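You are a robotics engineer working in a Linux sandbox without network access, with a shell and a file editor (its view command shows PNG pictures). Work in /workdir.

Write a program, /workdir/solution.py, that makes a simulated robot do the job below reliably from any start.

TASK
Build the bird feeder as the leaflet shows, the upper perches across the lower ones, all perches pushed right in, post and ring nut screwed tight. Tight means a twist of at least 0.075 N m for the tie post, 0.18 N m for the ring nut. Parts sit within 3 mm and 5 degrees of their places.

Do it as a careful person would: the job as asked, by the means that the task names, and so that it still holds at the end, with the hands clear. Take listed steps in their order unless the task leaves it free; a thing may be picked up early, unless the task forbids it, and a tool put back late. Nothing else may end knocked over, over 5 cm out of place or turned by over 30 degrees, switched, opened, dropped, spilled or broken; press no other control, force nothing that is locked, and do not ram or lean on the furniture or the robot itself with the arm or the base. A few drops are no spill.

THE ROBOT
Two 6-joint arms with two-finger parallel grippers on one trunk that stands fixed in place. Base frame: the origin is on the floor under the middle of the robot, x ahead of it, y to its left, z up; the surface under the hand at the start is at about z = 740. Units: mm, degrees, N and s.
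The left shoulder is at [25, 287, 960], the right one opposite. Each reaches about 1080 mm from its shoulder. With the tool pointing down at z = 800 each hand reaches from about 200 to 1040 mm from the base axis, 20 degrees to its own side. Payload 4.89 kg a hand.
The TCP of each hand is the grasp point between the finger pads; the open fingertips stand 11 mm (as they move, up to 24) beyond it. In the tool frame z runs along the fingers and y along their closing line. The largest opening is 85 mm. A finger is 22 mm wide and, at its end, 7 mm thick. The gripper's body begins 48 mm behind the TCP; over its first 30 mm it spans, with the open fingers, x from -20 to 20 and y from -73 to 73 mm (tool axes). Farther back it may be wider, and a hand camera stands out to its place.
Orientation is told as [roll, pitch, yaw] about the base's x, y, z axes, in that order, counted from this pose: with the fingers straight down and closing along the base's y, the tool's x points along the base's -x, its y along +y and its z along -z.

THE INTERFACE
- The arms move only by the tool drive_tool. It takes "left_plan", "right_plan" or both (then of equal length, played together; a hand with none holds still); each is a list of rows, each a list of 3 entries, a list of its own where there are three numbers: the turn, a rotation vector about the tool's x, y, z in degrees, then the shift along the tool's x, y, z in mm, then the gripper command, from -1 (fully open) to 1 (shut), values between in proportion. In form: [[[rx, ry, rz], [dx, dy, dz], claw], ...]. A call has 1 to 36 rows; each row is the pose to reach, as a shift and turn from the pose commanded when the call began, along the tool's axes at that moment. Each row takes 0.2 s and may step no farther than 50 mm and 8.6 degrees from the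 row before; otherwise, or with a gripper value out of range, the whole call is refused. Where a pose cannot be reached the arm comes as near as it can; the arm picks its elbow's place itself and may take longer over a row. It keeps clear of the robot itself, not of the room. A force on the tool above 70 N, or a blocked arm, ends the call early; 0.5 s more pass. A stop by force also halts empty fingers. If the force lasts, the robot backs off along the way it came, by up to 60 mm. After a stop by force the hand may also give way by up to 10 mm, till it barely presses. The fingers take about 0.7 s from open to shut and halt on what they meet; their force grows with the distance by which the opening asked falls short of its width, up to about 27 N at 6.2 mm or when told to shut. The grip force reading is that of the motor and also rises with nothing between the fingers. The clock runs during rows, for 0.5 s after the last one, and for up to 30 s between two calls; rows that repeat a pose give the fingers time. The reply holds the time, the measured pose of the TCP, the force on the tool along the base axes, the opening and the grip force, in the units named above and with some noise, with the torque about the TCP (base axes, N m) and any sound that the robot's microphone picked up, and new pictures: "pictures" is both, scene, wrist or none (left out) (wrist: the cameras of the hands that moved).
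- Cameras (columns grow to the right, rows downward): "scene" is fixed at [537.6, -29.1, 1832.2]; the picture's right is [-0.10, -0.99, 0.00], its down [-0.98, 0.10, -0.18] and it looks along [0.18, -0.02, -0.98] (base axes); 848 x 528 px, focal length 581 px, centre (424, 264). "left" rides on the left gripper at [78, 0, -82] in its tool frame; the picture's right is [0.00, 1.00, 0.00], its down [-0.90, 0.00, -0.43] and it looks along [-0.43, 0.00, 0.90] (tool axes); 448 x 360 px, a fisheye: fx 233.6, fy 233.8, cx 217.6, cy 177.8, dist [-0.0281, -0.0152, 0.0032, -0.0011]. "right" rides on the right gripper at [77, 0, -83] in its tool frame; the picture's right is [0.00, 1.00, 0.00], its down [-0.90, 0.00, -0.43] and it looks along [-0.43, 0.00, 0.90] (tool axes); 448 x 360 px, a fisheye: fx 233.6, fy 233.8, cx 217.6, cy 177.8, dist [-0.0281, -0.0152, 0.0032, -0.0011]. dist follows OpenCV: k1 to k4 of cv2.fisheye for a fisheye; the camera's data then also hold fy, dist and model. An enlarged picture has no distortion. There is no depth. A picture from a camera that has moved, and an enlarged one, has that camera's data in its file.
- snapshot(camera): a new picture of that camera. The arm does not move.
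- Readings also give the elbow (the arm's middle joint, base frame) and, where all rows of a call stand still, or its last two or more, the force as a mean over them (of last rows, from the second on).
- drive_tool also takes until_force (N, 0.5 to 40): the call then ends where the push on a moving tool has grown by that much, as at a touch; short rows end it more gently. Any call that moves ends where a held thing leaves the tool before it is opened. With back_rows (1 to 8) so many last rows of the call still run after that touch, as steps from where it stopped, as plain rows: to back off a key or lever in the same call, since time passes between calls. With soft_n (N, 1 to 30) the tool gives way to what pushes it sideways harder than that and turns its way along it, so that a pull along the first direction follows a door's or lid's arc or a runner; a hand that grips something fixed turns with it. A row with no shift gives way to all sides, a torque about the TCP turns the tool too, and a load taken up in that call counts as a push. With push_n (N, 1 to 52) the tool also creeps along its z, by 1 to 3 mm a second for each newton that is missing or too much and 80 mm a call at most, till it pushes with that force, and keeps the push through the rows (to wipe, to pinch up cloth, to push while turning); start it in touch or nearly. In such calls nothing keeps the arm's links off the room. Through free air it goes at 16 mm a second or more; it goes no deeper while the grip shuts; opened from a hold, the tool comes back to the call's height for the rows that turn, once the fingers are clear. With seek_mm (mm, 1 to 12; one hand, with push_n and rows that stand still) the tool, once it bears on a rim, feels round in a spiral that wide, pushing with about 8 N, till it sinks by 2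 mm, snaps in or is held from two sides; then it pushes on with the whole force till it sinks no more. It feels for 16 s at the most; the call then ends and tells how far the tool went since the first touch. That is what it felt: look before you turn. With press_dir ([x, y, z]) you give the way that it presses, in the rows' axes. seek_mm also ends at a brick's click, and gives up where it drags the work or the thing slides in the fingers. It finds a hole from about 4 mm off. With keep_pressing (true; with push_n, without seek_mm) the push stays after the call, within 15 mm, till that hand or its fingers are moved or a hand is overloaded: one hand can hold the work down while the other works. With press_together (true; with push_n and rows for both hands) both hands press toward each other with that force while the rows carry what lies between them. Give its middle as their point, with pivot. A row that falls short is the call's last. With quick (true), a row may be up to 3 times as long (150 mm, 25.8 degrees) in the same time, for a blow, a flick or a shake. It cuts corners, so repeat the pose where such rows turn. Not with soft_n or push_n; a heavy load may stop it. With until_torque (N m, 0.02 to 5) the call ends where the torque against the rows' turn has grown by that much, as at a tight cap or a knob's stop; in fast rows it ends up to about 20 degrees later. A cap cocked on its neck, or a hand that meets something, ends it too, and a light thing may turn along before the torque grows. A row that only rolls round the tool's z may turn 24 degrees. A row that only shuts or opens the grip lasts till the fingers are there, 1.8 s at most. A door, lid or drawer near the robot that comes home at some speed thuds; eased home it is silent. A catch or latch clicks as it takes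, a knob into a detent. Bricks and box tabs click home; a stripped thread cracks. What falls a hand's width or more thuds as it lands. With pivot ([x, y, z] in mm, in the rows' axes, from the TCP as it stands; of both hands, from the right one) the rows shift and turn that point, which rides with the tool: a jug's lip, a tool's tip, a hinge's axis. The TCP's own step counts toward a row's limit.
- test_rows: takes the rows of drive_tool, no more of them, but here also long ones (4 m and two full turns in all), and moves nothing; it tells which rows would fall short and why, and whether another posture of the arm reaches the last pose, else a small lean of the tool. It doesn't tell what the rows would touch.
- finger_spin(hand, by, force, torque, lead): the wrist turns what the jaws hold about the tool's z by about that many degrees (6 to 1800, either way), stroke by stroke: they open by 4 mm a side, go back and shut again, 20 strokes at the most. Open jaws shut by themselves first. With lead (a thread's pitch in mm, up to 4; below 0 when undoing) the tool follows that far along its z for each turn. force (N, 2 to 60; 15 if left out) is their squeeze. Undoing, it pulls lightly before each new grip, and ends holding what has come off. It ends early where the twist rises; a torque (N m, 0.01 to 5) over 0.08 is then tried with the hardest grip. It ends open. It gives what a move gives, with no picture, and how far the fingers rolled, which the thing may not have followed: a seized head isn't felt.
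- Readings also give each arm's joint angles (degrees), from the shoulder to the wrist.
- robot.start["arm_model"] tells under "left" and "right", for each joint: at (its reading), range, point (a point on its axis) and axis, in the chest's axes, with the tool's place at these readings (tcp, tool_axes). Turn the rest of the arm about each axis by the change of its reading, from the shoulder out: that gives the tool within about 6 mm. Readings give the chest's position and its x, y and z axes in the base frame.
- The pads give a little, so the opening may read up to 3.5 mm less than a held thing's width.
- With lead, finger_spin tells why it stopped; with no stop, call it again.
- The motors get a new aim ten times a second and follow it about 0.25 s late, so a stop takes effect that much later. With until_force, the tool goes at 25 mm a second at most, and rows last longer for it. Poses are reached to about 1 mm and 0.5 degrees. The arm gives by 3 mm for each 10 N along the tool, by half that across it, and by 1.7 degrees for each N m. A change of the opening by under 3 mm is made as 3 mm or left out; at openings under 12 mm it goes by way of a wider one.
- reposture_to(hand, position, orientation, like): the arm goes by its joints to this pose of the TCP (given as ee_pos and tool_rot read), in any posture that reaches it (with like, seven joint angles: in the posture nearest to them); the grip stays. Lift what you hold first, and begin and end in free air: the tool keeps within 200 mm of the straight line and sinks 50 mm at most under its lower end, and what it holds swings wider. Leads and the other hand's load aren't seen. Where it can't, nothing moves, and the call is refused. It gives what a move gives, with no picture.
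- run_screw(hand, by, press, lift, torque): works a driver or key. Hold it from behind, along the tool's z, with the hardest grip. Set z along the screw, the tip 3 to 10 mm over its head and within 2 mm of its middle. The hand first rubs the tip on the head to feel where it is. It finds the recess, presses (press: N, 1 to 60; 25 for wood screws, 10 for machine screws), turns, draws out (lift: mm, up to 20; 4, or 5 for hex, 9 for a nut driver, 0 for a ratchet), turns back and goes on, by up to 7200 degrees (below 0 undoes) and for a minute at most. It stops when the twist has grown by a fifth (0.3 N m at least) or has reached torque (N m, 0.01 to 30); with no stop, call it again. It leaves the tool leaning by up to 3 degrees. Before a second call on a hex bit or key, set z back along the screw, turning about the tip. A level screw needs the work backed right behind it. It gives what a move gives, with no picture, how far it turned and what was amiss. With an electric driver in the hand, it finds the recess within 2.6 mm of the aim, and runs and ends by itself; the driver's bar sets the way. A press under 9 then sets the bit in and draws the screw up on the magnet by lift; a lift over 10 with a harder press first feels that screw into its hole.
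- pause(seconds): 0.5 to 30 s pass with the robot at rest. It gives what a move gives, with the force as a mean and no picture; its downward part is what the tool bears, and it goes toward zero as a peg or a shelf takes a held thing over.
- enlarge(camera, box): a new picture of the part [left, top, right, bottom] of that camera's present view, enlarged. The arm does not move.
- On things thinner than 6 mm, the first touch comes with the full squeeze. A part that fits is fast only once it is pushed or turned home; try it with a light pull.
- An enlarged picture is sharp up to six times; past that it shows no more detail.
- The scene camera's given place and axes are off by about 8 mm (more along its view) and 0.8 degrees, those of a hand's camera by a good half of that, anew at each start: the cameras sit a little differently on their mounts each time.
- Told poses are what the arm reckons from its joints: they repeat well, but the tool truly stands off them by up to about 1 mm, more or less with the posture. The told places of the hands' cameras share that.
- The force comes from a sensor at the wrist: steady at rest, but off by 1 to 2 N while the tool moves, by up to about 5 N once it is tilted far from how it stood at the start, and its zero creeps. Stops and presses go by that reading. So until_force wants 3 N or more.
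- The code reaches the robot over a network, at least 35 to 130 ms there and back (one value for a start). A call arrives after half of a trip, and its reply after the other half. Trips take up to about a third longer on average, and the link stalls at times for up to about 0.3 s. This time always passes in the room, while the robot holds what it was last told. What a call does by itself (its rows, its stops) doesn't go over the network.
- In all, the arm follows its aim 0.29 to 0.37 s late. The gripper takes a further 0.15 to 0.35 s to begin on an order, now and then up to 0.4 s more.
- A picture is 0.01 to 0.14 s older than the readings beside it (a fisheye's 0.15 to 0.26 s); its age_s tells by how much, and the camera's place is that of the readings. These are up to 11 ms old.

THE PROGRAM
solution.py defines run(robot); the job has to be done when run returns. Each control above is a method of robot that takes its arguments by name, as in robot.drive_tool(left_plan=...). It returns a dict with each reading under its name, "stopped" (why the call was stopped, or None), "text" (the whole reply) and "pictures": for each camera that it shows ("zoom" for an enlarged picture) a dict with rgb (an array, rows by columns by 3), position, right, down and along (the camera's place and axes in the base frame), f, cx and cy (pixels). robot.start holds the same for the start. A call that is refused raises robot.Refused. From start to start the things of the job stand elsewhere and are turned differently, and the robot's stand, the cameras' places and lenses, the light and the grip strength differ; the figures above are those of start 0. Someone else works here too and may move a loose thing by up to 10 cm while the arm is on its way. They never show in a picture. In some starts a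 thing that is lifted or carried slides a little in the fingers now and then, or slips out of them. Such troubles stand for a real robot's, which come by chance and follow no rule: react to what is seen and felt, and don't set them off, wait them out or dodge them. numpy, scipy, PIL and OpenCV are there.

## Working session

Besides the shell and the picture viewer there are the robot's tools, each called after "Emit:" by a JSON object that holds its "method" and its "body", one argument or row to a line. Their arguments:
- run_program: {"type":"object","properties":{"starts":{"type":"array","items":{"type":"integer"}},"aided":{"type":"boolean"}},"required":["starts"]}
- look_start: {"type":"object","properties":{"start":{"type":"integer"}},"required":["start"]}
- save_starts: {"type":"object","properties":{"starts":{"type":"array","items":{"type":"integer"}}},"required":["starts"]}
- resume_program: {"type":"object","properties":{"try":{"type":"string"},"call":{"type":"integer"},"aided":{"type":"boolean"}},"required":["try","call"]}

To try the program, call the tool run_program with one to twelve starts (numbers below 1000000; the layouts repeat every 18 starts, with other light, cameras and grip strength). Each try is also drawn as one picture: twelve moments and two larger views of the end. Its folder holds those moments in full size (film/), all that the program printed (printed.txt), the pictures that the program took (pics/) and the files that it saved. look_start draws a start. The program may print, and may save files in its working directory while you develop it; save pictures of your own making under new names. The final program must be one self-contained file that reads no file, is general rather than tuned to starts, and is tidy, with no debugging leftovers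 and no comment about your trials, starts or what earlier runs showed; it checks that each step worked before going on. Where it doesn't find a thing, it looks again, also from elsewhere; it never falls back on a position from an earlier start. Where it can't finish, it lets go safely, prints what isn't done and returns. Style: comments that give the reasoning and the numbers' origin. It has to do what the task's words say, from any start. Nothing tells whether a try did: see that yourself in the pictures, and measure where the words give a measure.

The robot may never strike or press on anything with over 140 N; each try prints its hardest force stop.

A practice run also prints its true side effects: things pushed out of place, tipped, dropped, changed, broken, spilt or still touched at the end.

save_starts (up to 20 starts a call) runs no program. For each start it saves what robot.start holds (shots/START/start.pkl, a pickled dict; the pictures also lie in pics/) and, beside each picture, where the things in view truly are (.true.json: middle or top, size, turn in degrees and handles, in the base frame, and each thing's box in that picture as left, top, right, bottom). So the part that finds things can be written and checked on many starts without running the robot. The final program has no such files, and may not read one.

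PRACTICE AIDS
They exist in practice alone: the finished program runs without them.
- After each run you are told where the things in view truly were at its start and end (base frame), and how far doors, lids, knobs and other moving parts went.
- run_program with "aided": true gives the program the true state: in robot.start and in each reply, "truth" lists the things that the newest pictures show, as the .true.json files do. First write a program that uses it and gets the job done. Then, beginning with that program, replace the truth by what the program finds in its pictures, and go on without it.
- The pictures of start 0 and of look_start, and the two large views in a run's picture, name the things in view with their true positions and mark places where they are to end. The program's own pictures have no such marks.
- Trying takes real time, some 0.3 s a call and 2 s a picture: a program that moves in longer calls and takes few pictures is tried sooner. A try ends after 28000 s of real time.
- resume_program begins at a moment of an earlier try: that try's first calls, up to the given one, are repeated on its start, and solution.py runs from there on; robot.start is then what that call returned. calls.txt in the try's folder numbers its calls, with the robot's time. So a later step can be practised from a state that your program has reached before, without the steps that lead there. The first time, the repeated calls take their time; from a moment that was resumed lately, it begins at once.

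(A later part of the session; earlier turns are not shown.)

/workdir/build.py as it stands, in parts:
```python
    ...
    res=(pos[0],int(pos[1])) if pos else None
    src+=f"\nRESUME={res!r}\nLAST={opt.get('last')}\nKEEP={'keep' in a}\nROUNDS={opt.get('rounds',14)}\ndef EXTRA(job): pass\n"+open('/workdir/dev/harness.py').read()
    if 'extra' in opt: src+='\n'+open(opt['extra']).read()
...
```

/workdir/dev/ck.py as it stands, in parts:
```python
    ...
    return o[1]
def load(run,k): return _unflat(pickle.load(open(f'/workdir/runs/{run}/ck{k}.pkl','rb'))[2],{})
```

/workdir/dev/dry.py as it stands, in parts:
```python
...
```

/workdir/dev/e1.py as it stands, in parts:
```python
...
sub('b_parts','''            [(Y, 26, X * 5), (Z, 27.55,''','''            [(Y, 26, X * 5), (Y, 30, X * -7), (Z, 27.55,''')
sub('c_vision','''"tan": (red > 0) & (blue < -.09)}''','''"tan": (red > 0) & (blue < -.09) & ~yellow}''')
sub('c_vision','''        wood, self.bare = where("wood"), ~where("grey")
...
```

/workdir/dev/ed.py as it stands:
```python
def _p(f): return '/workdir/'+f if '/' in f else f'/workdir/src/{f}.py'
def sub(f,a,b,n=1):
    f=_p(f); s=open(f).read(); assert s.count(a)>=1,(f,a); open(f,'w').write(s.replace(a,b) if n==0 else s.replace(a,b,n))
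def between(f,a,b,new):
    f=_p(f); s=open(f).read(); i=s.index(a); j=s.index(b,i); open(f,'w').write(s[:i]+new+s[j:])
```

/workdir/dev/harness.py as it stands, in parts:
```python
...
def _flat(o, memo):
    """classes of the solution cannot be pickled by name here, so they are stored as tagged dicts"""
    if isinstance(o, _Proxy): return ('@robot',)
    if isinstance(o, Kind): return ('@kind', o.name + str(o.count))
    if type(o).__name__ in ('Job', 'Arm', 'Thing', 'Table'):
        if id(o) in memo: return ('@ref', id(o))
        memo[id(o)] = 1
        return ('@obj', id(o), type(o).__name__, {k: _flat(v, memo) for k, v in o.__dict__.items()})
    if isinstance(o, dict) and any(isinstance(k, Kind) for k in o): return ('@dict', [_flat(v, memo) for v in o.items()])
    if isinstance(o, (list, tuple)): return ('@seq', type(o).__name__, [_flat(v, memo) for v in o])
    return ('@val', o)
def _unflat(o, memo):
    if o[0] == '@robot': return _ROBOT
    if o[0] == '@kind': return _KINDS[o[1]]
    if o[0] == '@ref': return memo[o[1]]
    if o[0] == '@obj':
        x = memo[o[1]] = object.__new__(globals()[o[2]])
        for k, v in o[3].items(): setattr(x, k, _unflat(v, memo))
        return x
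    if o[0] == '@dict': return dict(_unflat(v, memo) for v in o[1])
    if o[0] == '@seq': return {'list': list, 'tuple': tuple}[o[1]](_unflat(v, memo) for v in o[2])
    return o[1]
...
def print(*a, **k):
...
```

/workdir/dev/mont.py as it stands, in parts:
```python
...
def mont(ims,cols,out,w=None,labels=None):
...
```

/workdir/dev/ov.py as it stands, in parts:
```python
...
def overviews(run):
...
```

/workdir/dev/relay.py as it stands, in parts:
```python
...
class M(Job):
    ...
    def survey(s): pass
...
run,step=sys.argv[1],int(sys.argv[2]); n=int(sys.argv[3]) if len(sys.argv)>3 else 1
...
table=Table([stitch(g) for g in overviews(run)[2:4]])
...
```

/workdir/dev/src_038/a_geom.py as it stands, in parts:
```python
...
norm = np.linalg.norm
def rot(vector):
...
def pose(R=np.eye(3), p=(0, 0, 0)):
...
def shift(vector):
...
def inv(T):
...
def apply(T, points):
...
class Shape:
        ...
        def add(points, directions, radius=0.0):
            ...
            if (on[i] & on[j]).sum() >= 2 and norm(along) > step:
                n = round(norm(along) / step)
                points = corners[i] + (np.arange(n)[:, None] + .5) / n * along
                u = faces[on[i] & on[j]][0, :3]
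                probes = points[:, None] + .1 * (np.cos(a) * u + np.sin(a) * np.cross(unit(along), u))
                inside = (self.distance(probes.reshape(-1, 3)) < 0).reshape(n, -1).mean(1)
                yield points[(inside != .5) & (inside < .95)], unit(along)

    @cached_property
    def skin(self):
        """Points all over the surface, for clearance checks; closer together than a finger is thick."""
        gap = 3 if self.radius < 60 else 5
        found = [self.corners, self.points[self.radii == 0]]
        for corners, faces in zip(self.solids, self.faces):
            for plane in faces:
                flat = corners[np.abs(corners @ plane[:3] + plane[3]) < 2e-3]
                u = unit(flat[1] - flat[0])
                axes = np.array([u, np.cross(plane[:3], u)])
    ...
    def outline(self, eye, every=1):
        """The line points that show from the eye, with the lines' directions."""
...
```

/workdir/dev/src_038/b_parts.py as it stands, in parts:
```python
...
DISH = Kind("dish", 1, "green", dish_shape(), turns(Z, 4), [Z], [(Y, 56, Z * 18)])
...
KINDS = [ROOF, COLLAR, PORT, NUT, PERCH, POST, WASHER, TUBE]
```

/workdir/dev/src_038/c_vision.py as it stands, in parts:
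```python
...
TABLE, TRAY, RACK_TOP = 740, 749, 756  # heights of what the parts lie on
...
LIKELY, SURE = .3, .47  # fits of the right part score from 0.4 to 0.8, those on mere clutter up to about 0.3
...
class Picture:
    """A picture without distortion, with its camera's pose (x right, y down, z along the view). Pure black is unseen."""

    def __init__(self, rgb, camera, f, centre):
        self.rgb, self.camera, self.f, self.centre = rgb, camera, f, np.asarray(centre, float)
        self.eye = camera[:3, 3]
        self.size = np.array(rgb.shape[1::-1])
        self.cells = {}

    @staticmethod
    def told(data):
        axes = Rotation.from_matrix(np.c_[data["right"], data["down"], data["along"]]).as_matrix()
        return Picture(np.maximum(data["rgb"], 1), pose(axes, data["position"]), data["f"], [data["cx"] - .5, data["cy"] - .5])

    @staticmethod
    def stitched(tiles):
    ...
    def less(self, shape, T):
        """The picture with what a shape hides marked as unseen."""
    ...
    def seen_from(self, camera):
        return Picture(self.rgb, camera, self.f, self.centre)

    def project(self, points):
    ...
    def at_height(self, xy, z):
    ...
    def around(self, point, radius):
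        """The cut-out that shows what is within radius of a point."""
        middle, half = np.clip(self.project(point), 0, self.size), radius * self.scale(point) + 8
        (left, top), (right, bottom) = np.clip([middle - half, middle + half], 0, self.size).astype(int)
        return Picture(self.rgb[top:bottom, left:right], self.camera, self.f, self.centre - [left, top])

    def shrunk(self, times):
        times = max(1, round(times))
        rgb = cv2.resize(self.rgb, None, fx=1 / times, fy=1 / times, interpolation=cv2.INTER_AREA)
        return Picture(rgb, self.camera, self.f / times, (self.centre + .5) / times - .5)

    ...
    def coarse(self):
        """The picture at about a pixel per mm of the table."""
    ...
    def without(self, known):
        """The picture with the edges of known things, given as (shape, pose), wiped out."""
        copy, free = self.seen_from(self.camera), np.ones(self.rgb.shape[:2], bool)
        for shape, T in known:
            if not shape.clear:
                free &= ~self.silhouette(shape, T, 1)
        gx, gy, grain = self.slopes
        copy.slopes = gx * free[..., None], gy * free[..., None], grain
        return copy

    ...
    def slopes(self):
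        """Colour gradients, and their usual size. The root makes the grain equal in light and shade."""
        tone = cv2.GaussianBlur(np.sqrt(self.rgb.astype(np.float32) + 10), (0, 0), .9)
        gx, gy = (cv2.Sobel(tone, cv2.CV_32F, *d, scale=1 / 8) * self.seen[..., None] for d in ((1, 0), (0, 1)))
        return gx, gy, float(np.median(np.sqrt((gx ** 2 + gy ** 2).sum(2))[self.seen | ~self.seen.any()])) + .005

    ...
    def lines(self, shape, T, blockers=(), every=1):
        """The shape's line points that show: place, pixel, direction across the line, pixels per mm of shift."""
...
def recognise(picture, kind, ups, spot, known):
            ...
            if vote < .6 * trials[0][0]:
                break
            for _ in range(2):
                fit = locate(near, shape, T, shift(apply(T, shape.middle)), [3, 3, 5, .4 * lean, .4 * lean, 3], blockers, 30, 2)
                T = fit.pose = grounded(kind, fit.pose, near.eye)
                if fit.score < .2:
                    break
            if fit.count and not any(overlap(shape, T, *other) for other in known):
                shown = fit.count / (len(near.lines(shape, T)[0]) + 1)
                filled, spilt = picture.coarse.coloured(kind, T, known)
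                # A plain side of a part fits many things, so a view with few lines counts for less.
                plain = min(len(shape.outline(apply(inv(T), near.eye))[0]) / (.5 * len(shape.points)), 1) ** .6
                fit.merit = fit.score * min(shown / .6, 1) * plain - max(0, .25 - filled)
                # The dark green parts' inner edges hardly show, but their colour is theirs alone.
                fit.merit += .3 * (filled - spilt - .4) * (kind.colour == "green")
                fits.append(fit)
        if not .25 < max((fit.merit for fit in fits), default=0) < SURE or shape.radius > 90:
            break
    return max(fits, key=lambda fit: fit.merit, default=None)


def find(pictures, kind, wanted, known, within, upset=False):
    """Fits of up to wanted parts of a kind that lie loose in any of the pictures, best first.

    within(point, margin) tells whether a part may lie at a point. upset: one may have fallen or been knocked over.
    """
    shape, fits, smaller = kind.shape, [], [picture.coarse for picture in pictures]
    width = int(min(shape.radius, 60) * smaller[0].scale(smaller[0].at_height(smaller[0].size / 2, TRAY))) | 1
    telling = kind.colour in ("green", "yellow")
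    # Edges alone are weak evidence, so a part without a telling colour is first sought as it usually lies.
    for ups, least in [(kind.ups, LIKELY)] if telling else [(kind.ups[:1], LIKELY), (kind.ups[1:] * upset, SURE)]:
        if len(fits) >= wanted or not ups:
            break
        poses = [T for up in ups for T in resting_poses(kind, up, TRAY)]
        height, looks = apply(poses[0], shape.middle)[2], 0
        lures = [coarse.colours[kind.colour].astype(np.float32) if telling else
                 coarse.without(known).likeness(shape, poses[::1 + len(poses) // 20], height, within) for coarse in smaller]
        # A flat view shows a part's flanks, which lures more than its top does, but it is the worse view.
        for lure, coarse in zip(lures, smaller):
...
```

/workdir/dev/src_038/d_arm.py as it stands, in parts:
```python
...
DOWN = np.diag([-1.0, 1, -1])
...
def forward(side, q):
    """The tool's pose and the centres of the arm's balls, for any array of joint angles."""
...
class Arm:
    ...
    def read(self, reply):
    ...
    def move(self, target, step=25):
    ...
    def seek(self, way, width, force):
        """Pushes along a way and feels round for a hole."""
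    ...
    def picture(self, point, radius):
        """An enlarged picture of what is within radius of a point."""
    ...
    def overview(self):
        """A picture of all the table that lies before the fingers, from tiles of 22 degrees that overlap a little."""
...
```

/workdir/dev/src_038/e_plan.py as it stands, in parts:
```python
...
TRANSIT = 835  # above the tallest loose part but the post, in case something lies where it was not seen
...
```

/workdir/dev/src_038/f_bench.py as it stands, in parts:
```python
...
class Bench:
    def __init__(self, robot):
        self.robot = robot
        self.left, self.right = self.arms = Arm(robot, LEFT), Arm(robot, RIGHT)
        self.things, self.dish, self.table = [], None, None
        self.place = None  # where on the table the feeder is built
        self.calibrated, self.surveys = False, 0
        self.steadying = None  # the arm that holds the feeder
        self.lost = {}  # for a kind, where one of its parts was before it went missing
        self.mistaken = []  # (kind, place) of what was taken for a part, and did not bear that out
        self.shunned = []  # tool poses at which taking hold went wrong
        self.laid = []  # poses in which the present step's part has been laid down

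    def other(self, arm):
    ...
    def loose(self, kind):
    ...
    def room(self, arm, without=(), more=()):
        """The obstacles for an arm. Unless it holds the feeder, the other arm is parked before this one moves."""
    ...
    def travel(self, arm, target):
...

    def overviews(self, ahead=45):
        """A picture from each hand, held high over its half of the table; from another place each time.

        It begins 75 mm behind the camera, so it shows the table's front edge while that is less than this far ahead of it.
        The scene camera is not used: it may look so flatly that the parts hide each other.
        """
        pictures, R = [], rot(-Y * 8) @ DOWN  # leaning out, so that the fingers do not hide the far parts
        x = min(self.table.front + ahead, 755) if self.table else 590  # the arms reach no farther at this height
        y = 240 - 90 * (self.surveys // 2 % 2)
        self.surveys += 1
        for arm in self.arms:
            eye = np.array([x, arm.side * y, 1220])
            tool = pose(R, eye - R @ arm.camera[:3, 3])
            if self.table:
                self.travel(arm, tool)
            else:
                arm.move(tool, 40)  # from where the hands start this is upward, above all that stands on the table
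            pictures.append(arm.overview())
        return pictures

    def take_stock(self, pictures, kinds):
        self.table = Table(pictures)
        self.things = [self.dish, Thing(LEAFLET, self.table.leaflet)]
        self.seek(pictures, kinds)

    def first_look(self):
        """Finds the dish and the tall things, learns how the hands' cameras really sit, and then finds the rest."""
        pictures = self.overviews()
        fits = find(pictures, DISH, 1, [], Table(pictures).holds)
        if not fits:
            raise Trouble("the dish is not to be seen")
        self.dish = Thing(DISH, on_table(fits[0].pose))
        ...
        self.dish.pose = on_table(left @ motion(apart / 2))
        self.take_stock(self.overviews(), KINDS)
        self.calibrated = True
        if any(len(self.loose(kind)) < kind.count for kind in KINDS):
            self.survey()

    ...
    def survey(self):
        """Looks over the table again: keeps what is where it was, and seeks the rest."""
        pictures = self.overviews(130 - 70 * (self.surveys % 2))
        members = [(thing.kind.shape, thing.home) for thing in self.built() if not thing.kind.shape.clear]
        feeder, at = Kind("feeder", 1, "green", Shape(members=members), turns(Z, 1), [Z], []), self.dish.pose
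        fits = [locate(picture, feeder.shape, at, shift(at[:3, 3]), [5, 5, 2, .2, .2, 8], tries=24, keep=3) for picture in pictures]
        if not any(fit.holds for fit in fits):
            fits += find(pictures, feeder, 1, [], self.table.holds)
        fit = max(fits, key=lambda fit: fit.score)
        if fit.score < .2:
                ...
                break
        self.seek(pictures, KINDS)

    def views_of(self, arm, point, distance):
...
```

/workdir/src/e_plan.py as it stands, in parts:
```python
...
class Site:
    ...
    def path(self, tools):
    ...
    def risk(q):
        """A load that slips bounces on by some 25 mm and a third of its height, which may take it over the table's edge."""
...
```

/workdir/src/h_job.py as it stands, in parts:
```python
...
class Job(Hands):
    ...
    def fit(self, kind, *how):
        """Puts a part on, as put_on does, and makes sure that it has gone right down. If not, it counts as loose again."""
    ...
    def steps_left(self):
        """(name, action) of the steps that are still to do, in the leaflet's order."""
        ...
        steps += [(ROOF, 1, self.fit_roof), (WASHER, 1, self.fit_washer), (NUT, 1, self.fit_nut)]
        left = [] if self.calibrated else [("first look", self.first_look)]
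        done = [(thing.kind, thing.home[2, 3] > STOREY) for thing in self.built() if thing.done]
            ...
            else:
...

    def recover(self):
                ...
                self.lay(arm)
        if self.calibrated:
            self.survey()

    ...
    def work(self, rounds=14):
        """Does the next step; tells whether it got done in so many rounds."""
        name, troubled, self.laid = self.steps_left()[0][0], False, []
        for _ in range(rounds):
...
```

```bash
cd /workdir; cat > /tmp/e3.py <<'EOF'
exec(open('/workdir/dev/ed.py').read())
between('e_plan','    def risk(q):','    def run(a, b, steps):','''    def risk(q):
        """The higher a load is when it slips, the more it upsets; it bounces on by some 25 mm and a third of its height."""
        x, _, z = forward(side, q)[0][:, :3, 3].T
        over_edge = np.exp(np.minimum(room.table.front - x, 0) / (25 + np.maximum(z - TABLE, 0) / 3))
        return (np.maximum(z - TRANSIT - 30, 0) / 12 + 20 * over_edge) * bool(arm.load)

''')
EOF
python3 /tmp/e3.py; cd dev; python3 dry.py 038_start164 038_start122
```

```text
  post     21 rows 0.2s 195,-378,197 196,-369,220 203,-302,209 198,-226,204 182,-153,208 158,-84,220 131,-27,237 128,-20,190
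  collar   19 rows 0.7s 314,380,110 313,369,140 300,277,179 280,209,210 236,114,259 198,56,293 136,-12,341 128,-20,297
  port     13 rows 0.1s 95,231,95 95,231,120 108,203,115 125,154,105 128,143,103 131,112,103 131,47,103 128,13,103
  port     26 rows 0.2s 135,172,94 136,169,113 137,159,92 134,152,85 130,145,88 128,143,98 131,111,103 128,12,103
  perch    12 rows 0.2s 215,-221,72 200,-225,84 162,-234,111 154,-236,116 152,-209,100 148,-181,84 137,-127,52 128,-100,36
  perch    8 rows 0.1s 97,-219,91 96,-219,116 100,-210,110 108,-191,98 117,-162,78 124,-132,58 127,-111,43 128,-100,36
  tube     17 rows 0.4s 189,287,99 190,277,129 196,231,156 195,173,191 179,86,249 158,31,291 134,-13,328 128,-21,285
  collar   16 rows 0.4s 322,276,94 308,226,132 285,169,177 255,115,221 218,64,264 176,19,306 136,-15,340 128,-21,297
  port     16 rows 0.1s 250,308,93 245,297,117 220,247,115 179,191,113 135,150,111 128,132,117 132,78,149 126,12,191
  port     35 rows 0.6s 92,388,79 91,388,177 88,369,141 77,341,116 67,314,119 62,298,148 70,297,168 132,284,66
  port     28 rows 0.4s 132,285,78 132,285,163 131,254,147 146,189,119 177,134,130 213,104,175 201,78,190 129,10,191
  perch    8 rows 0.0s 134,-225,86 129,-232,105 130,-221,107 132,-200,110 133,-168,114 132,-135,119 130,-113,122 129,-102,124
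  perch    8 rows 0.0s 180,-219,91 179,-219,116 176,-209,117 169,-188,118 157,-157,120 144,-127,122 134,-108,123 129,-98,124
  tube     22 rows 0.4s 243,180,77 245,152,105 245,124,151 238,98,211 224,76,276 200,48,297 138,-12,331 129,-19,285
  roof     23 rows 0.5s 303,-350,80 248,-354,119 233,-324,143 202,-233,202 155,-150,259 93,-77,315 77,-52,328 129,-19,283
  washer   27 rows 0.2s 62,-324,80 96,-324,106 191,-324,103 215,-268,146 227,-209,191 225,-130,254 200,-86,270 129,-19,270
  ring nut 21 rows 0.3s 106,-334,74 131,-310,97 170,-261,143 199,-207,194 216,-150,247 221,-111,284 177,-62,285 129,-19,284
038_start164 left [] ['l[1,0,0]@[708,284]'] [] 59s 156 MB
  post     27 rows 0.8s 202,-277,182 216,-277,272 207,-277,415 198,-253,428 187,-181,362 152,-91,286 101,-11,225 57,41,190
  collar   19 rows 0.5s 303,333,92 297,284,121 275,197,175 252,141,214 205,64,276 187,41,297 124,37,299 57,41,297
  port     50 rows 0.3s 242,245,74 184,258,188 184,241,225 191,188,160 192,132,120 187,85,104 153,156,103 56,74,103
  port     29 rows 0.2s 97,406,96 128,362,113 171,269,104 189,170,103 185,80,110 161,134,106 125,139,103 54,71,103
  perch    8 rows 0.0s 101,-118,90 100,-118,115 97,-111,108 91,-98,95 80,-78,75 68,-59,55 59,-47,42 55,-41,36
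  perch    13 rows 0.2s 220,-119,70 205,-122,80 159,-130,103 119,-150,111 86,-166,115 82,-135,95 67,-71,56 57,-40,36
  tube     20 rows 0.6s 161,291,78 166,262,99 169,213,154 162,163,227 151,136,275 127,106,298 65,46,331 57,39,285
  collar   43 rows 0.6s 303,447,110 304,566,130 311,500,124 305,375,134 277,247,169 232,127,229 187,39,297 57,39,297
  port     16 rows 0.1s 142,392,94 143,381,118 145,327,115 143,273,111 139,251,115 120,196,137 92,133,164 57,73,191
  port     16 rows 0.0s 102,220,87 102,222,111 103,229,105 103,238,97 104,247,90 105,257,83 107,266,75 108,276,68
  port     24 rows 0.1s 109,276,92 133,297,116 193,360,112 195,345,116 166,254,136 136,190,153 100,129,171 58,74,191
  perch    8 rows 0.0s 168,-124,85 149,-130,105 142,-121,107 128,-105,110 106,-81,115 82,-59,119 66,-45,122 57,-38,124
  perch    22 rows 0.2s 137,-121,70 86,-140,109 100,-139,101 148,-131,87 161,-128,102 147,-132,124 103,-83,123 55,-40,124
  tube     23 rows 0.5s 194,487,100 195,454,122 194,368,118 190,325,138 168,232,198 130,144,258 77,64,316 56,39,285
  roof     20 rows 0.7s 325,-213,78 311,-165,110 274,-82,171 225,-6,237 193,32,275 156,42,299 68,40,330 56,39,283
  washer   19 rows 0.3s 164,-267,80 165,-267,116 167,-267,209 164,-267,245 151,-196,250 132,-127,256 91,-25,264 56,39,270
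  ring nut 27 rows 0.6s 76,-198,87 86,-189,110 121,-156,121 133,-128,160 120,-112,202 73,-94,268 60,-60,284 56,39,284
038_start122 left [] ['l[0,0,1]@[784,276]'] [] 50s 167 MB
```

```bash
cd /workdir; sed -i 's|/ 12 + 20 \* over_edge|/ 18 + 30 * over_edge|' src/e_plan.py; ls runs/*/drops.pkl; cat runs/040_start165/printed.txt | head -30; cd dev; cat first.py; cat > /tmp/t2.py <<'EOF'
from ck import *
D=pickle.load(open('/workdir/runs/040_start165/drops.pkl','rb'))
def pic(d): return Picture(cv2.imdecode(d['rgb'],1),d['camera'],d['f'],d['centre'])
for e in D:
    print([pic(d).eye for d in e['pics']])
ims=[]
for k in (0,3):
    for d in D[k]['pics']:
        p=pic(d); cv2.imwrite(f'/tmp/o{len(ims)}.png',p.rgb[:,:,::-1]); ims.append(f'/tmp/o{len(ims)}.png')
os.system('python3 mont.py 2 900 '+' '.join(ims))
EOF
python3 -c "exec(open('/tmp/t2.py').read())"
```

```text
runs/039_start165/drops.pkl
runs/039_start166/drops.pkl
runs/039_start167/drops.pkl
runs/039_start168/drops.pkl
runs/040_start165/drops.pkl
runs/040_start166/drops.pkl
runs/040_start169/drops.pkl
runs/040_start170/drops.pkl
DROP perch h260 at [773. 113.] front 576.0 -> [[14.0, 61.0, 752.0]]
DROP tube h85 at [ 827. -141.] front 576.0 -> [[6.0, -59.0, 774.0]]
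DROP washer h85 at [ 703. -163.] front 576.0 -> [[-9.0, -89.0, 753.0]]
DROP ring nut h85 at [836. 146.] front 576.0 -> []
DROP perch h260 at [ 767. -130.] front 576.0 -> [[-38.0, -23.0, 759.0]]
trouble the jaws shut to 0 mm on a part of 30 mm
DROP perch h260 at [816. -78.] front 576.0 -> [[0.0, -5.0, 751.0]]
DROP tube h85 at [790. 153.] front 576.0 -> [[71.0, 107.0, 777.0]]
trouble a port is not where it was
trouble a finger met something on its way in
DROP collar h85 at [705.  84.] front 576.0 -> [[56.0, 59.0, 775.0]]
DROP roof h260 at [ 714. -128.] front 576.0 -> [[-29.0, -56.0, 776.0]]
DROP post h60 at [762.   6.] front 576.0 -> [[82.0, 16.0, 753.0]]
"""first.py RUNPREFIX : what the first look found, against the layout's truth"""
from ck import *
NM={'seed dish':'dish','port collar':'collar','feeding port':'port','perch':'perch','seed tube':'tube','feeder roof':'roof','rain washer':'washer','tie post':'post'}
for d in sorted(glob.glob(f'/workdir/runs/{sys.argv[1]}*')):
    r=os.path.basename(d); n=int(r.split('start')[1])
    if not os.path.exists(d+'/ck1.pkl'): print(r,'no ck1'); continue
    j=load(r,1); T=json.load(open(f'/workdir/shots/{n%18}/pics/000_scene.true.json'))['things']; out=[]
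    for t in T:
        e=min([norm((x.middle-t['centre'])[:2]) for x in j.things if x.kind.name==NM[t['name']]],default=999)
        if e>4: out.append(f"{NM[t['name']]}@{t['centre'][:2]} off {e:.0f}")
    lf=[x for x in j.things if x.kind is LEAFLET][0]
    print(r,n%18,'table',j.table.front,j.table.wall,j.table.end,'leaf',six(lf.pose)[[0,1,5]].round(),'nut',[x.middle.round() for x in j.loose(NUT)],'surveys',j.surveys,out)
[array([ 618.02,  237.64, 1225.94]), array([ 620.76, -240.23, 1220.36])]
[array([ 618.84,  236.84, 1224.84]), array([ 620.66, -238.44, 1219.26])]
[array([ 618.42,  236.65, 1226.05]), array([ 619.86, -240.73, 1221.66])]
[array([ 619.37,  238.56, 1226.47]), array([ 621.36, -240.04, 1218.66])]
```

View /workdir/dev/pics/m.png

```text
The path /workdir/dev/pics/m.png does not exist. Please provide a valid path.
```

```bash
cd /workdir/dev; python3 - <<'EOF'
import pickle,glob
for f in sorted(glob.glob('/workdir/runs/*/drops.pkl')):
    try: print(f,len(pickle.load(open(f,'rb'))))
    except Exception as e: print(f,e)
EOF
ls pics/m.png ../pics/m.png; cat mont.py | tail -8
```

```text
/workdir/runs/039_start165/drops.pkl Ran out of input
/workdir/runs/039_start166/drops.pkl 1
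/workdir/runs/039_start167/drops.pkl 1
/workdir/runs/039_start168/drops.pkl 1
/workdir/runs/040_start165/drops.pkl 4
/workdir/runs/040_start166/drops.pkl 1
/workdir/runs/040_start169/drops.pkl 1
/workdir/runs/040_start170/drops.pkl 1
../pics/m.png
    for k,i in enumerate(ims):
        i=i.copy()
        if labels: cv2.putText(i,str(labels[k]),(4,16),0,.5,(0,0,255),1,cv2.LINE_AA)
        M[k//cols*H:k//cols*H+i.shape[0],k%cols*W:k%cols*W+i.shape[1]]=i
    cv2.imwrite(out,M)
if __name__=='__main__':
    cols=int(sys.argv[1]); w=int(sys.argv[2]); fs=sys.argv[3:]
    mont([cv2.imread(f) for f in fs],cols,'/workdir/pics/m.png',w or None,[f.split('/')[-1][:-4] for f in fs])ls: cannot access 'pics/m.png': No such file or directory
```

View /workdir/pics/m.png

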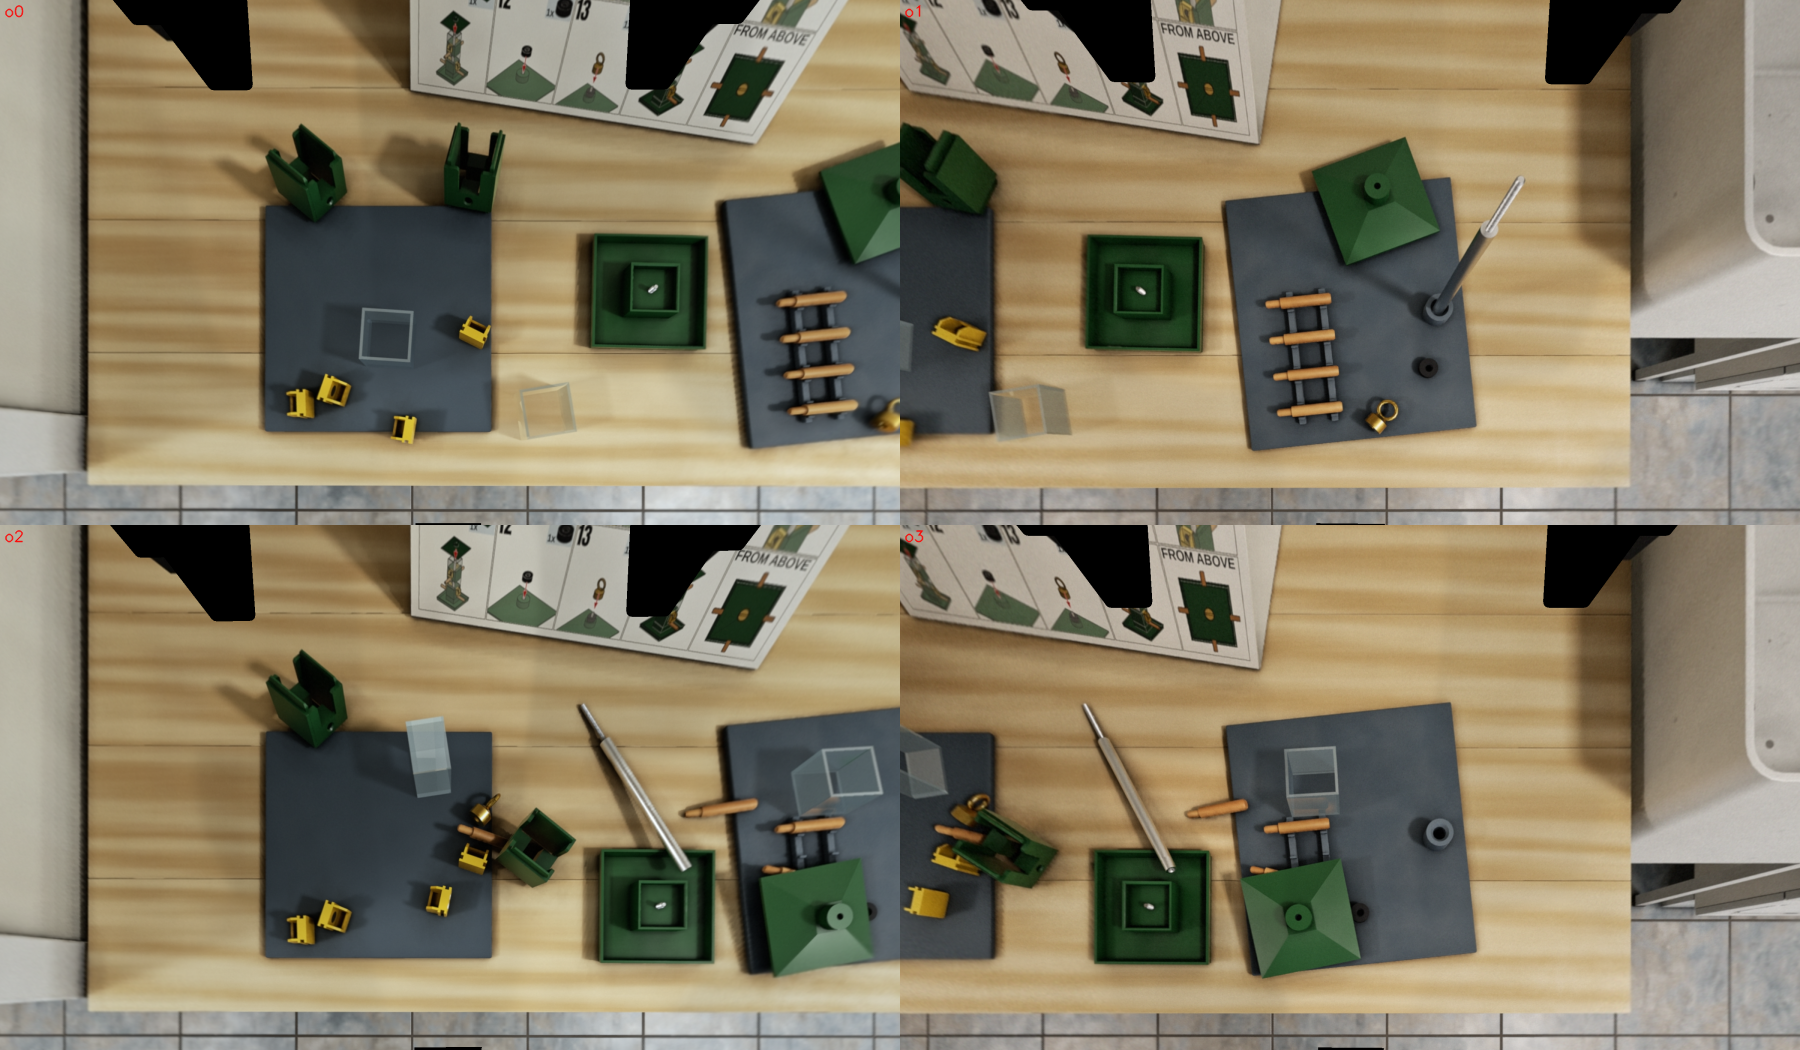

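```bash
cd /workdir; cat > /tmp/e4.py <<'EOF'
exec(open('/workdir/dev/ed.py').read())
sub('c_vision','''    """A picture without distortion, with its camera's pose (x right, y down, z along the view). Pure black is unseen."""

    def __init__(self, rgb, camera, f, centre):
        self.rgb, self.camera, self.f, self.centre = rgb, camera, f, np.asarray(centre, float)''','''    """A picture without distortion, with its camera's pose (x right, y down, z along the view). Pure black is unseen.

    earlier: the same view at an earlier time, if only the edges that have come since are to count.
    """

    def __init__(self, rgb, camera, f, centre, earlier=None):
        self.rgb, self.camera, self.f, self.centre, self.earlier = rgb, camera, f, np.asarray(centre, float), earlier''')
sub('c_vision','''    @cached_property
    def seen(self):''','''    def since(self, earlier):
        """Of two stitched pictures from about one place, this one with the other as its past. They differ by a shift."""
        slide = np.c_[np.eye(2), self.project(earlier.at_height(earlier.centre, TABLE)) - earlier.centre]
        view = self.camera, self.f, self.centre
        return Picture(self.rgb, *view, Picture(cv2.warpAffine(earlier.rgb, slide, tuple(self.size)), *view))

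    @cached_property
    def seen(self):''')
sub('c_vision','return Picture(self.rgb, camera, self.f, self.centre)','return Picture(self.rgb, camera, self.f, self.centre, self.earlier)')
sub('c_vision','''        return Picture(self.rgb[top:bottom, left:right], self.camera, self.f, self.centre - [left, top])''',
'''        earlier = self.earlier and self.earlier.around(point, radius)
        return Picture(self.rgb[top:bottom, left:right], self.camera, self.f, self.centre - [left, top], earlier)''')
sub('c_vision','''(self.centre + .5) / times - .5)''','''(self.centre + .5) / times - .5, self.earlier and self.earlier.shrunk(times))''')
sub('c_vision','''        return gx, gy, float(np.median(np.sqrt((gx ** 2 + gy ** 2).sum(2))[self.seen | ~self.seen.any()])) + .005''',
'''        grain = float(np.median(np.sqrt((gx ** 2 + gy ** 2).sum(2))[self.seen | ~self.seen.any()])) + .005
        if self.earlier:
            # An edge that was there before is taken out, even if other light has made it twice as strong.
            ox, oy, _ = self.earlier.slopes
            share = np.clip((gx * ox + gy * oy).sum(2) / ((ox * ox + oy * oy).sum(2) + grain ** 2), 0, 2)[..., None]
            gx, gy = gx - share * ox, gy - share * oy
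        return gx, gy, grain''')
EOF
python3 /tmp/e4.py; cd dev; cat > /tmp/t2.py <<'EOF'
from ck import *
D=pickle.load(open('/workdir/runs/040_start165/drops.pkl','rb'))
def pic(d): return Picture(cv2.imdecode(d['rgb'],1),d['camera'],d['f'],d['centre'])
ims=[]
for s in (0,1):
    p=pic(D[2]['pics'][s]); q=p.since(pic(D[0]['pics'][s]))
    for x in (p,q):
        gx,gy,g=x.coarse.slopes; m=np.sqrt((gx**2+gy**2).sum(2))/g
        cv2.imwrite(f'/tmp/o{len(ims)}.png',np.clip(m*30,0,255).astype(np.uint8)); ims.append(f'/tmp/o{len(ims)}.png')
os.system('python3 mont.py 2 900 '+' '.join(ims))
EOF
python3 -c "exec(open('/tmp/t2.py').read())"
```

```text
(no output)
```

View /workdir/pics/m.png

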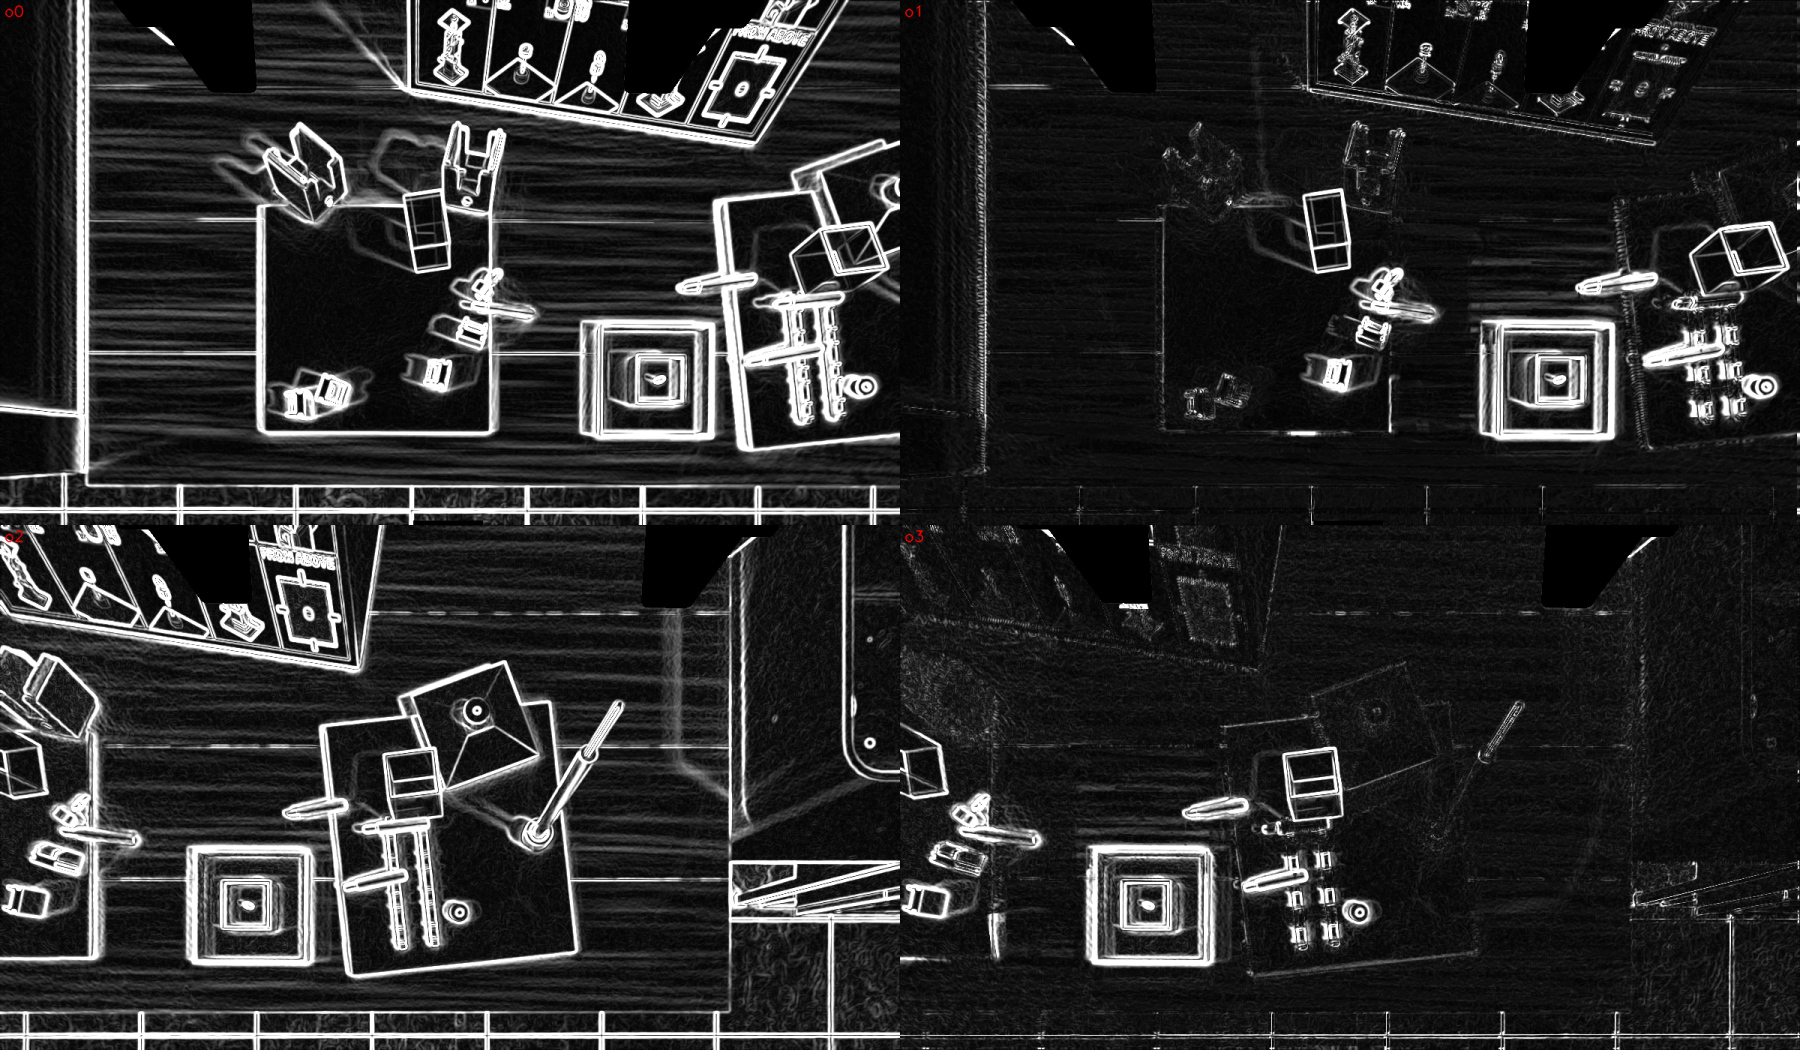

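```bash
cd /workdir; df -h . | tail -1; cat dev/ov.py; cat > /tmp/e5.py <<'EOF'
exec(open('/workdir/dev/ed.py').read())
sub('c_vision','''            if not shape.clear:
                free &=''','''            if self.earlier or not shape.clear:
                free &=''')
sub('c_vision','''                shown = fit.count / (len(near.lines(shape, T)[0]) + 1)
''','''                lines = len(shape.outline(apply(inv(T), near.eye))[0])
''')
sub('c_vision','''                # A plain side of a part fits many things, so a view with few lines counts for less.
                plain = min(len(shape.outline(apply(inv(T), near.eye))[0]) / (.5 * len(shape.points)), 1) ** .6
                fit.merit = fit.score * min(shown / .6, 1) * plain - max(0, .25 - filled)''','''                # A plain side of a part fits many things, and so does one that is mostly hidden; they count for less.
                plain, shown = min(lines / (.5 * len(shape.points)), 1) ** .6, min(fit.count / (.6 * lines), 1)
                fit.merit = fit.score * plain * shown - max(0, .25 - filled)''')
sub('c_vision','''    # Edges alone are weak evidence, so a part without a telling colour is first sought as it usually lies.
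    for ups, least in [(kind.ups, LIKELY)] if telling else [(kind.ups[:1], LIKELY), (kind.ups[1:] * upset, SURE)]:''',
'''    # Among clutter edges alone are weak evidence, so a part without a telling colour is first sought as it usually lies.
    cluttered = not telling and not pictures[0].earlier
    for ups, least in [(kind.ups[:1], LIKELY), (kind.ups[1:] * upset, SURE)] if cluttered else [(kind.ups, LIKELY)]:''')
between('f_bench','    def overviews(self','    def take_stock(','''    def overviews(self, x, y):
        """A picture from each hand, held high over its half of the table with its camera at x and y, or -y.

        It begins 75 mm behind the camera. The scene camera is not used: it may look so flatly that parts hide each other.
        """
        pictures, R = [], rot(-Y * 8) @ DOWN  # leaning out, so that the fingers do not hide the far parts
        for arm in self.arms:
            eye = np.array([min(x, 755), arm.side * y, 1220])  # the arms reach no farther at this height
            tool = pose(R, eye - R @ arm.camera[:3, 3])
            if self.table:
                self.travel(arm, tool)
            else:
                arm.move(tool, 40)  # from where the hands start this is upward, above all that stands on the table
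            pictures.append(arm.overview())
        return pictures

''')
sub('f_bench','''        pictures = self.overviews()
        fits = find(pictures, DISH''','''        self.surveys += 1
        aside = 150 + 90 * (self.surveys % 2)  # a second attempt looks from elsewhere
        pictures = self.overviews(self.table.front + 45 if self.table else 590, aside)
        fits = find(pictures, DISH''')
sub('f_bench','''        self.take_stock(self.overviews(), KINDS)
        self.calibrated = True
        if any(len(self.loose(kind)) < kind.count for kind in KINDS):
            self.survey()''','''        self.lookout = self.table.front + 45, aside
        pictures = self.overviews(*self.lookout)
        self.take_stock(pictures, KINDS)
        self.past, self.surveys = [Picture(picture.rgb, picture.camera, picture.f, picture.centre) for picture in pictures], 1
        if any(len(self.loose(kind)) < kind.count for kind in KINDS):
            self.survey()''')
sub('f_bench','''        """Looks over the table again: keeps what is where it was, and seeks the rest."""
        pictures = self.overviews(130 - 70 * (self.surveys % 2))
''','''        """Looks over the table again: keeps what is where it was, and seeks the rest.

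        Every other time it looks from where the first look did, so that what has come to lie somewhere since stands out.
        """
        moved = [(0, 0), (85, 0), (0, 0), (15, -90), (0, 0), (85, -90)][self.surveys % 6]
        self.surveys += 1
        pictures = self.overviews(*np.add(self.lookout, moved))
''')
sub('f_bench','''                break
        self.seek(pictures, KINDS)''','''                break
        if not any(moved):
            self.seek([picture.since(earlier) for picture, earlier in zip(pictures, self.past)], KINDS)
        self.seek(pictures, KINDS)''')
sub('f_bench','''        self.calibrated, self.surveys = False, 0
''','''        self.lookout = self.past = None  # from where the table was seen before the work began, and the pictures of that
        self.surveys = 0
''')
sub('h_job','left = [] if self.calibrated else','left = [] if self.past else')
sub('h_job','''        if self.calibrated:
''','''        if self.past:
''')
sub('h_job','name, troubled, self.laid = self.steps_left()[0][0], False, []','name, troubled, self.laid, self.surveys = self.steps_left()[0][0], False, [], 0')
sub('dev/harness.py',"    if isinstance(o, Kind): return","""    if isinstance(o, Picture):
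        f = _os.path.abspath(f'past{o.eye[1]:.0f}.pkl')
        if not _os.path.exists(f): _pk.dump((cv2.imencode('.png', o.rgb)[1], o.camera, o.f, o.centre), open(f, 'wb'))
        return ('@pic', f)
    if isinstance(o, Kind): return""")
sub('dev/harness.py',"    if o[0] == '@kind'","""    if o[0] == '@pic':
        d = _pk.load(open(o[1], 'rb')); return Picture(cv2.imdecode(d[0], 1), *d[1:])
    if o[0] == '@kind'""")
sub('dev/ck.py',"    if o[0] == '@kind'","""    if o[0] == '@pic':
        d = pickle.load(open(o[1], 'rb')); return Picture(cv2.imdecode(d[0], 1), *d[1:])
    if o[0] == '@kind'""")
sub('dev/ck.py',"def load(run,k): return _unflat(pickle.load(open(f'/workdir/runs/{run}/ck{k}.pkl','rb'))[2],{})","""def load(run,k):
    j=_unflat(pickle.load(open(f'/workdir/runs/{run}/ck{k}.pkl','rb'))[2],{}); j.__dict__.setdefault('past',k>0); return j""")
EOF
python3 /tmp/e5.py; cd dev; cat > /tmp/t3.py <<'EOF'
from ck import *
from ck import _unflat
D=pickle.load(open('/workdir/runs/040_start165/drops.pkl','rb'))
def pic(d): return Picture(cv2.imdecode(d['rgb'],1),d['camera'],d['f'],d['centre'])
NM={'seed dish':'dish','port collar':'collar','feeding port':'port','perch':'perch','seed tube':'tube','feeder roof':'roof','rain washer':'washer','tie post':'post','ring nut':'ring nut'}
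past=[pic(d) for d in D[0]['pics']]
for e in D[1:]:
  for mode in ('since','plain'):
    j=_unflat(e['job'],{}); n0=list(j.things); ps=[pic(d) for d in e['pics']]; t0=time.time()
    j.seek([p.since(q) for p,q in zip(ps,past)] if mode=='since' else ps,KINDS)
    out=[]
    for t in j.things:
        if t not in n0: out.append(f"{t.kind.name}:{min([norm(t.middle-x['centre']) for x in e['truth'] if NM.get(x['name'])==t.kind.name],default=-1):.0f}")
    print(mode,out,'missing',{k.name:k.count-len(j.loose(k)) for k in KINDS if k.count>len(j.loose(k))},f'{time.time()-t0:.0f}s',flush=True)
EOF
python3 -c "exec(open('/tmp/t3.py').read())"
```

```text
/dev/vda        252G  9.5G   72G  12% /
"""stitched overviews of any run: groups of 15 zoom pictures from one place"""
from lab import *
def overviews(run):
    fs=sorted(glob.glob(f'/workdir/runs/{run}/pics/*_zoom.json'),key=lambda f:int(os.path.basename(f).split('_')[0])); out=[]; grp=[]
    for f in fs:
        d=json.load(open(f))
        if grp and norm(np.array(d['position'])-grp[0][0]['position'])>1: grp=[]
        grp.append((d,f))
        if len(grp)==15:
            out.append(grp); grp=[]
    return out
def stitch(grp):
    tiles=[Picture.told({**d,'rgb':cv2.imread(f[:-4]+'png')[:,:,::-1].copy()}) for d,f in grp]
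    p=Picture.stitched(tiles); R=rot(-Y*8)@DOWN
    tool=pose(R,p.eye-R@np.array([77.5,0,-82.5]))
    return p.less(hand_shape(85),tool)
if __name__=='__main__':
    ims=[]
    for s in sys.argv[1:]:
        G=overviews(s); print(s,len(G))
        for g in G[2:4]:
            p=stitch(g); c=p.coarse; im=draw(c,[],1,.8); m=im.copy(); m[c.colours['wood']]=(0,0,255); m[c.colours['grey']]=(255,0,0); m[c.colours['white']&~c.colours['grey']]=(255,255,255)
            ims+=[im,m]
    mont(ims,4,'/workdir/pics/m.png',500)
since ['ring nut:-1', 'perch:9', 'washer:154'] missing {'tube': 1} 37s
plain ['ring nut:-1', 'perch:9', 'washer:3', 'tube:2'] missing {} 32s
since ['ring nut:-1', 'perch:19', 'perch:5', 'washer:579', 'tube:4', 'tube:13'] missing {'perch': 1} 33s
plain ['ring nut:-1', 'perch:2', 'perch:5', 'perch:13', 'washer:3', 'tube:3', 'tube:2'] missing {} 35s
since ['collar:1', 'port:2', 'ring nut:-1', 'perch:137', 'perch:120', 'perch:12', 'post:25', 'washer:6', 'tube:2', 'tube:1'] missing {'roof': 1} 56s
plain ['collar:1', 'port:2', 'ring nut:-1', 'perch:137', 'perch:12', 'washer:5', 'tube:2', 'tube:1'] missing {'roof': 1, 'perch': 1, 'post': 1} 64s
```

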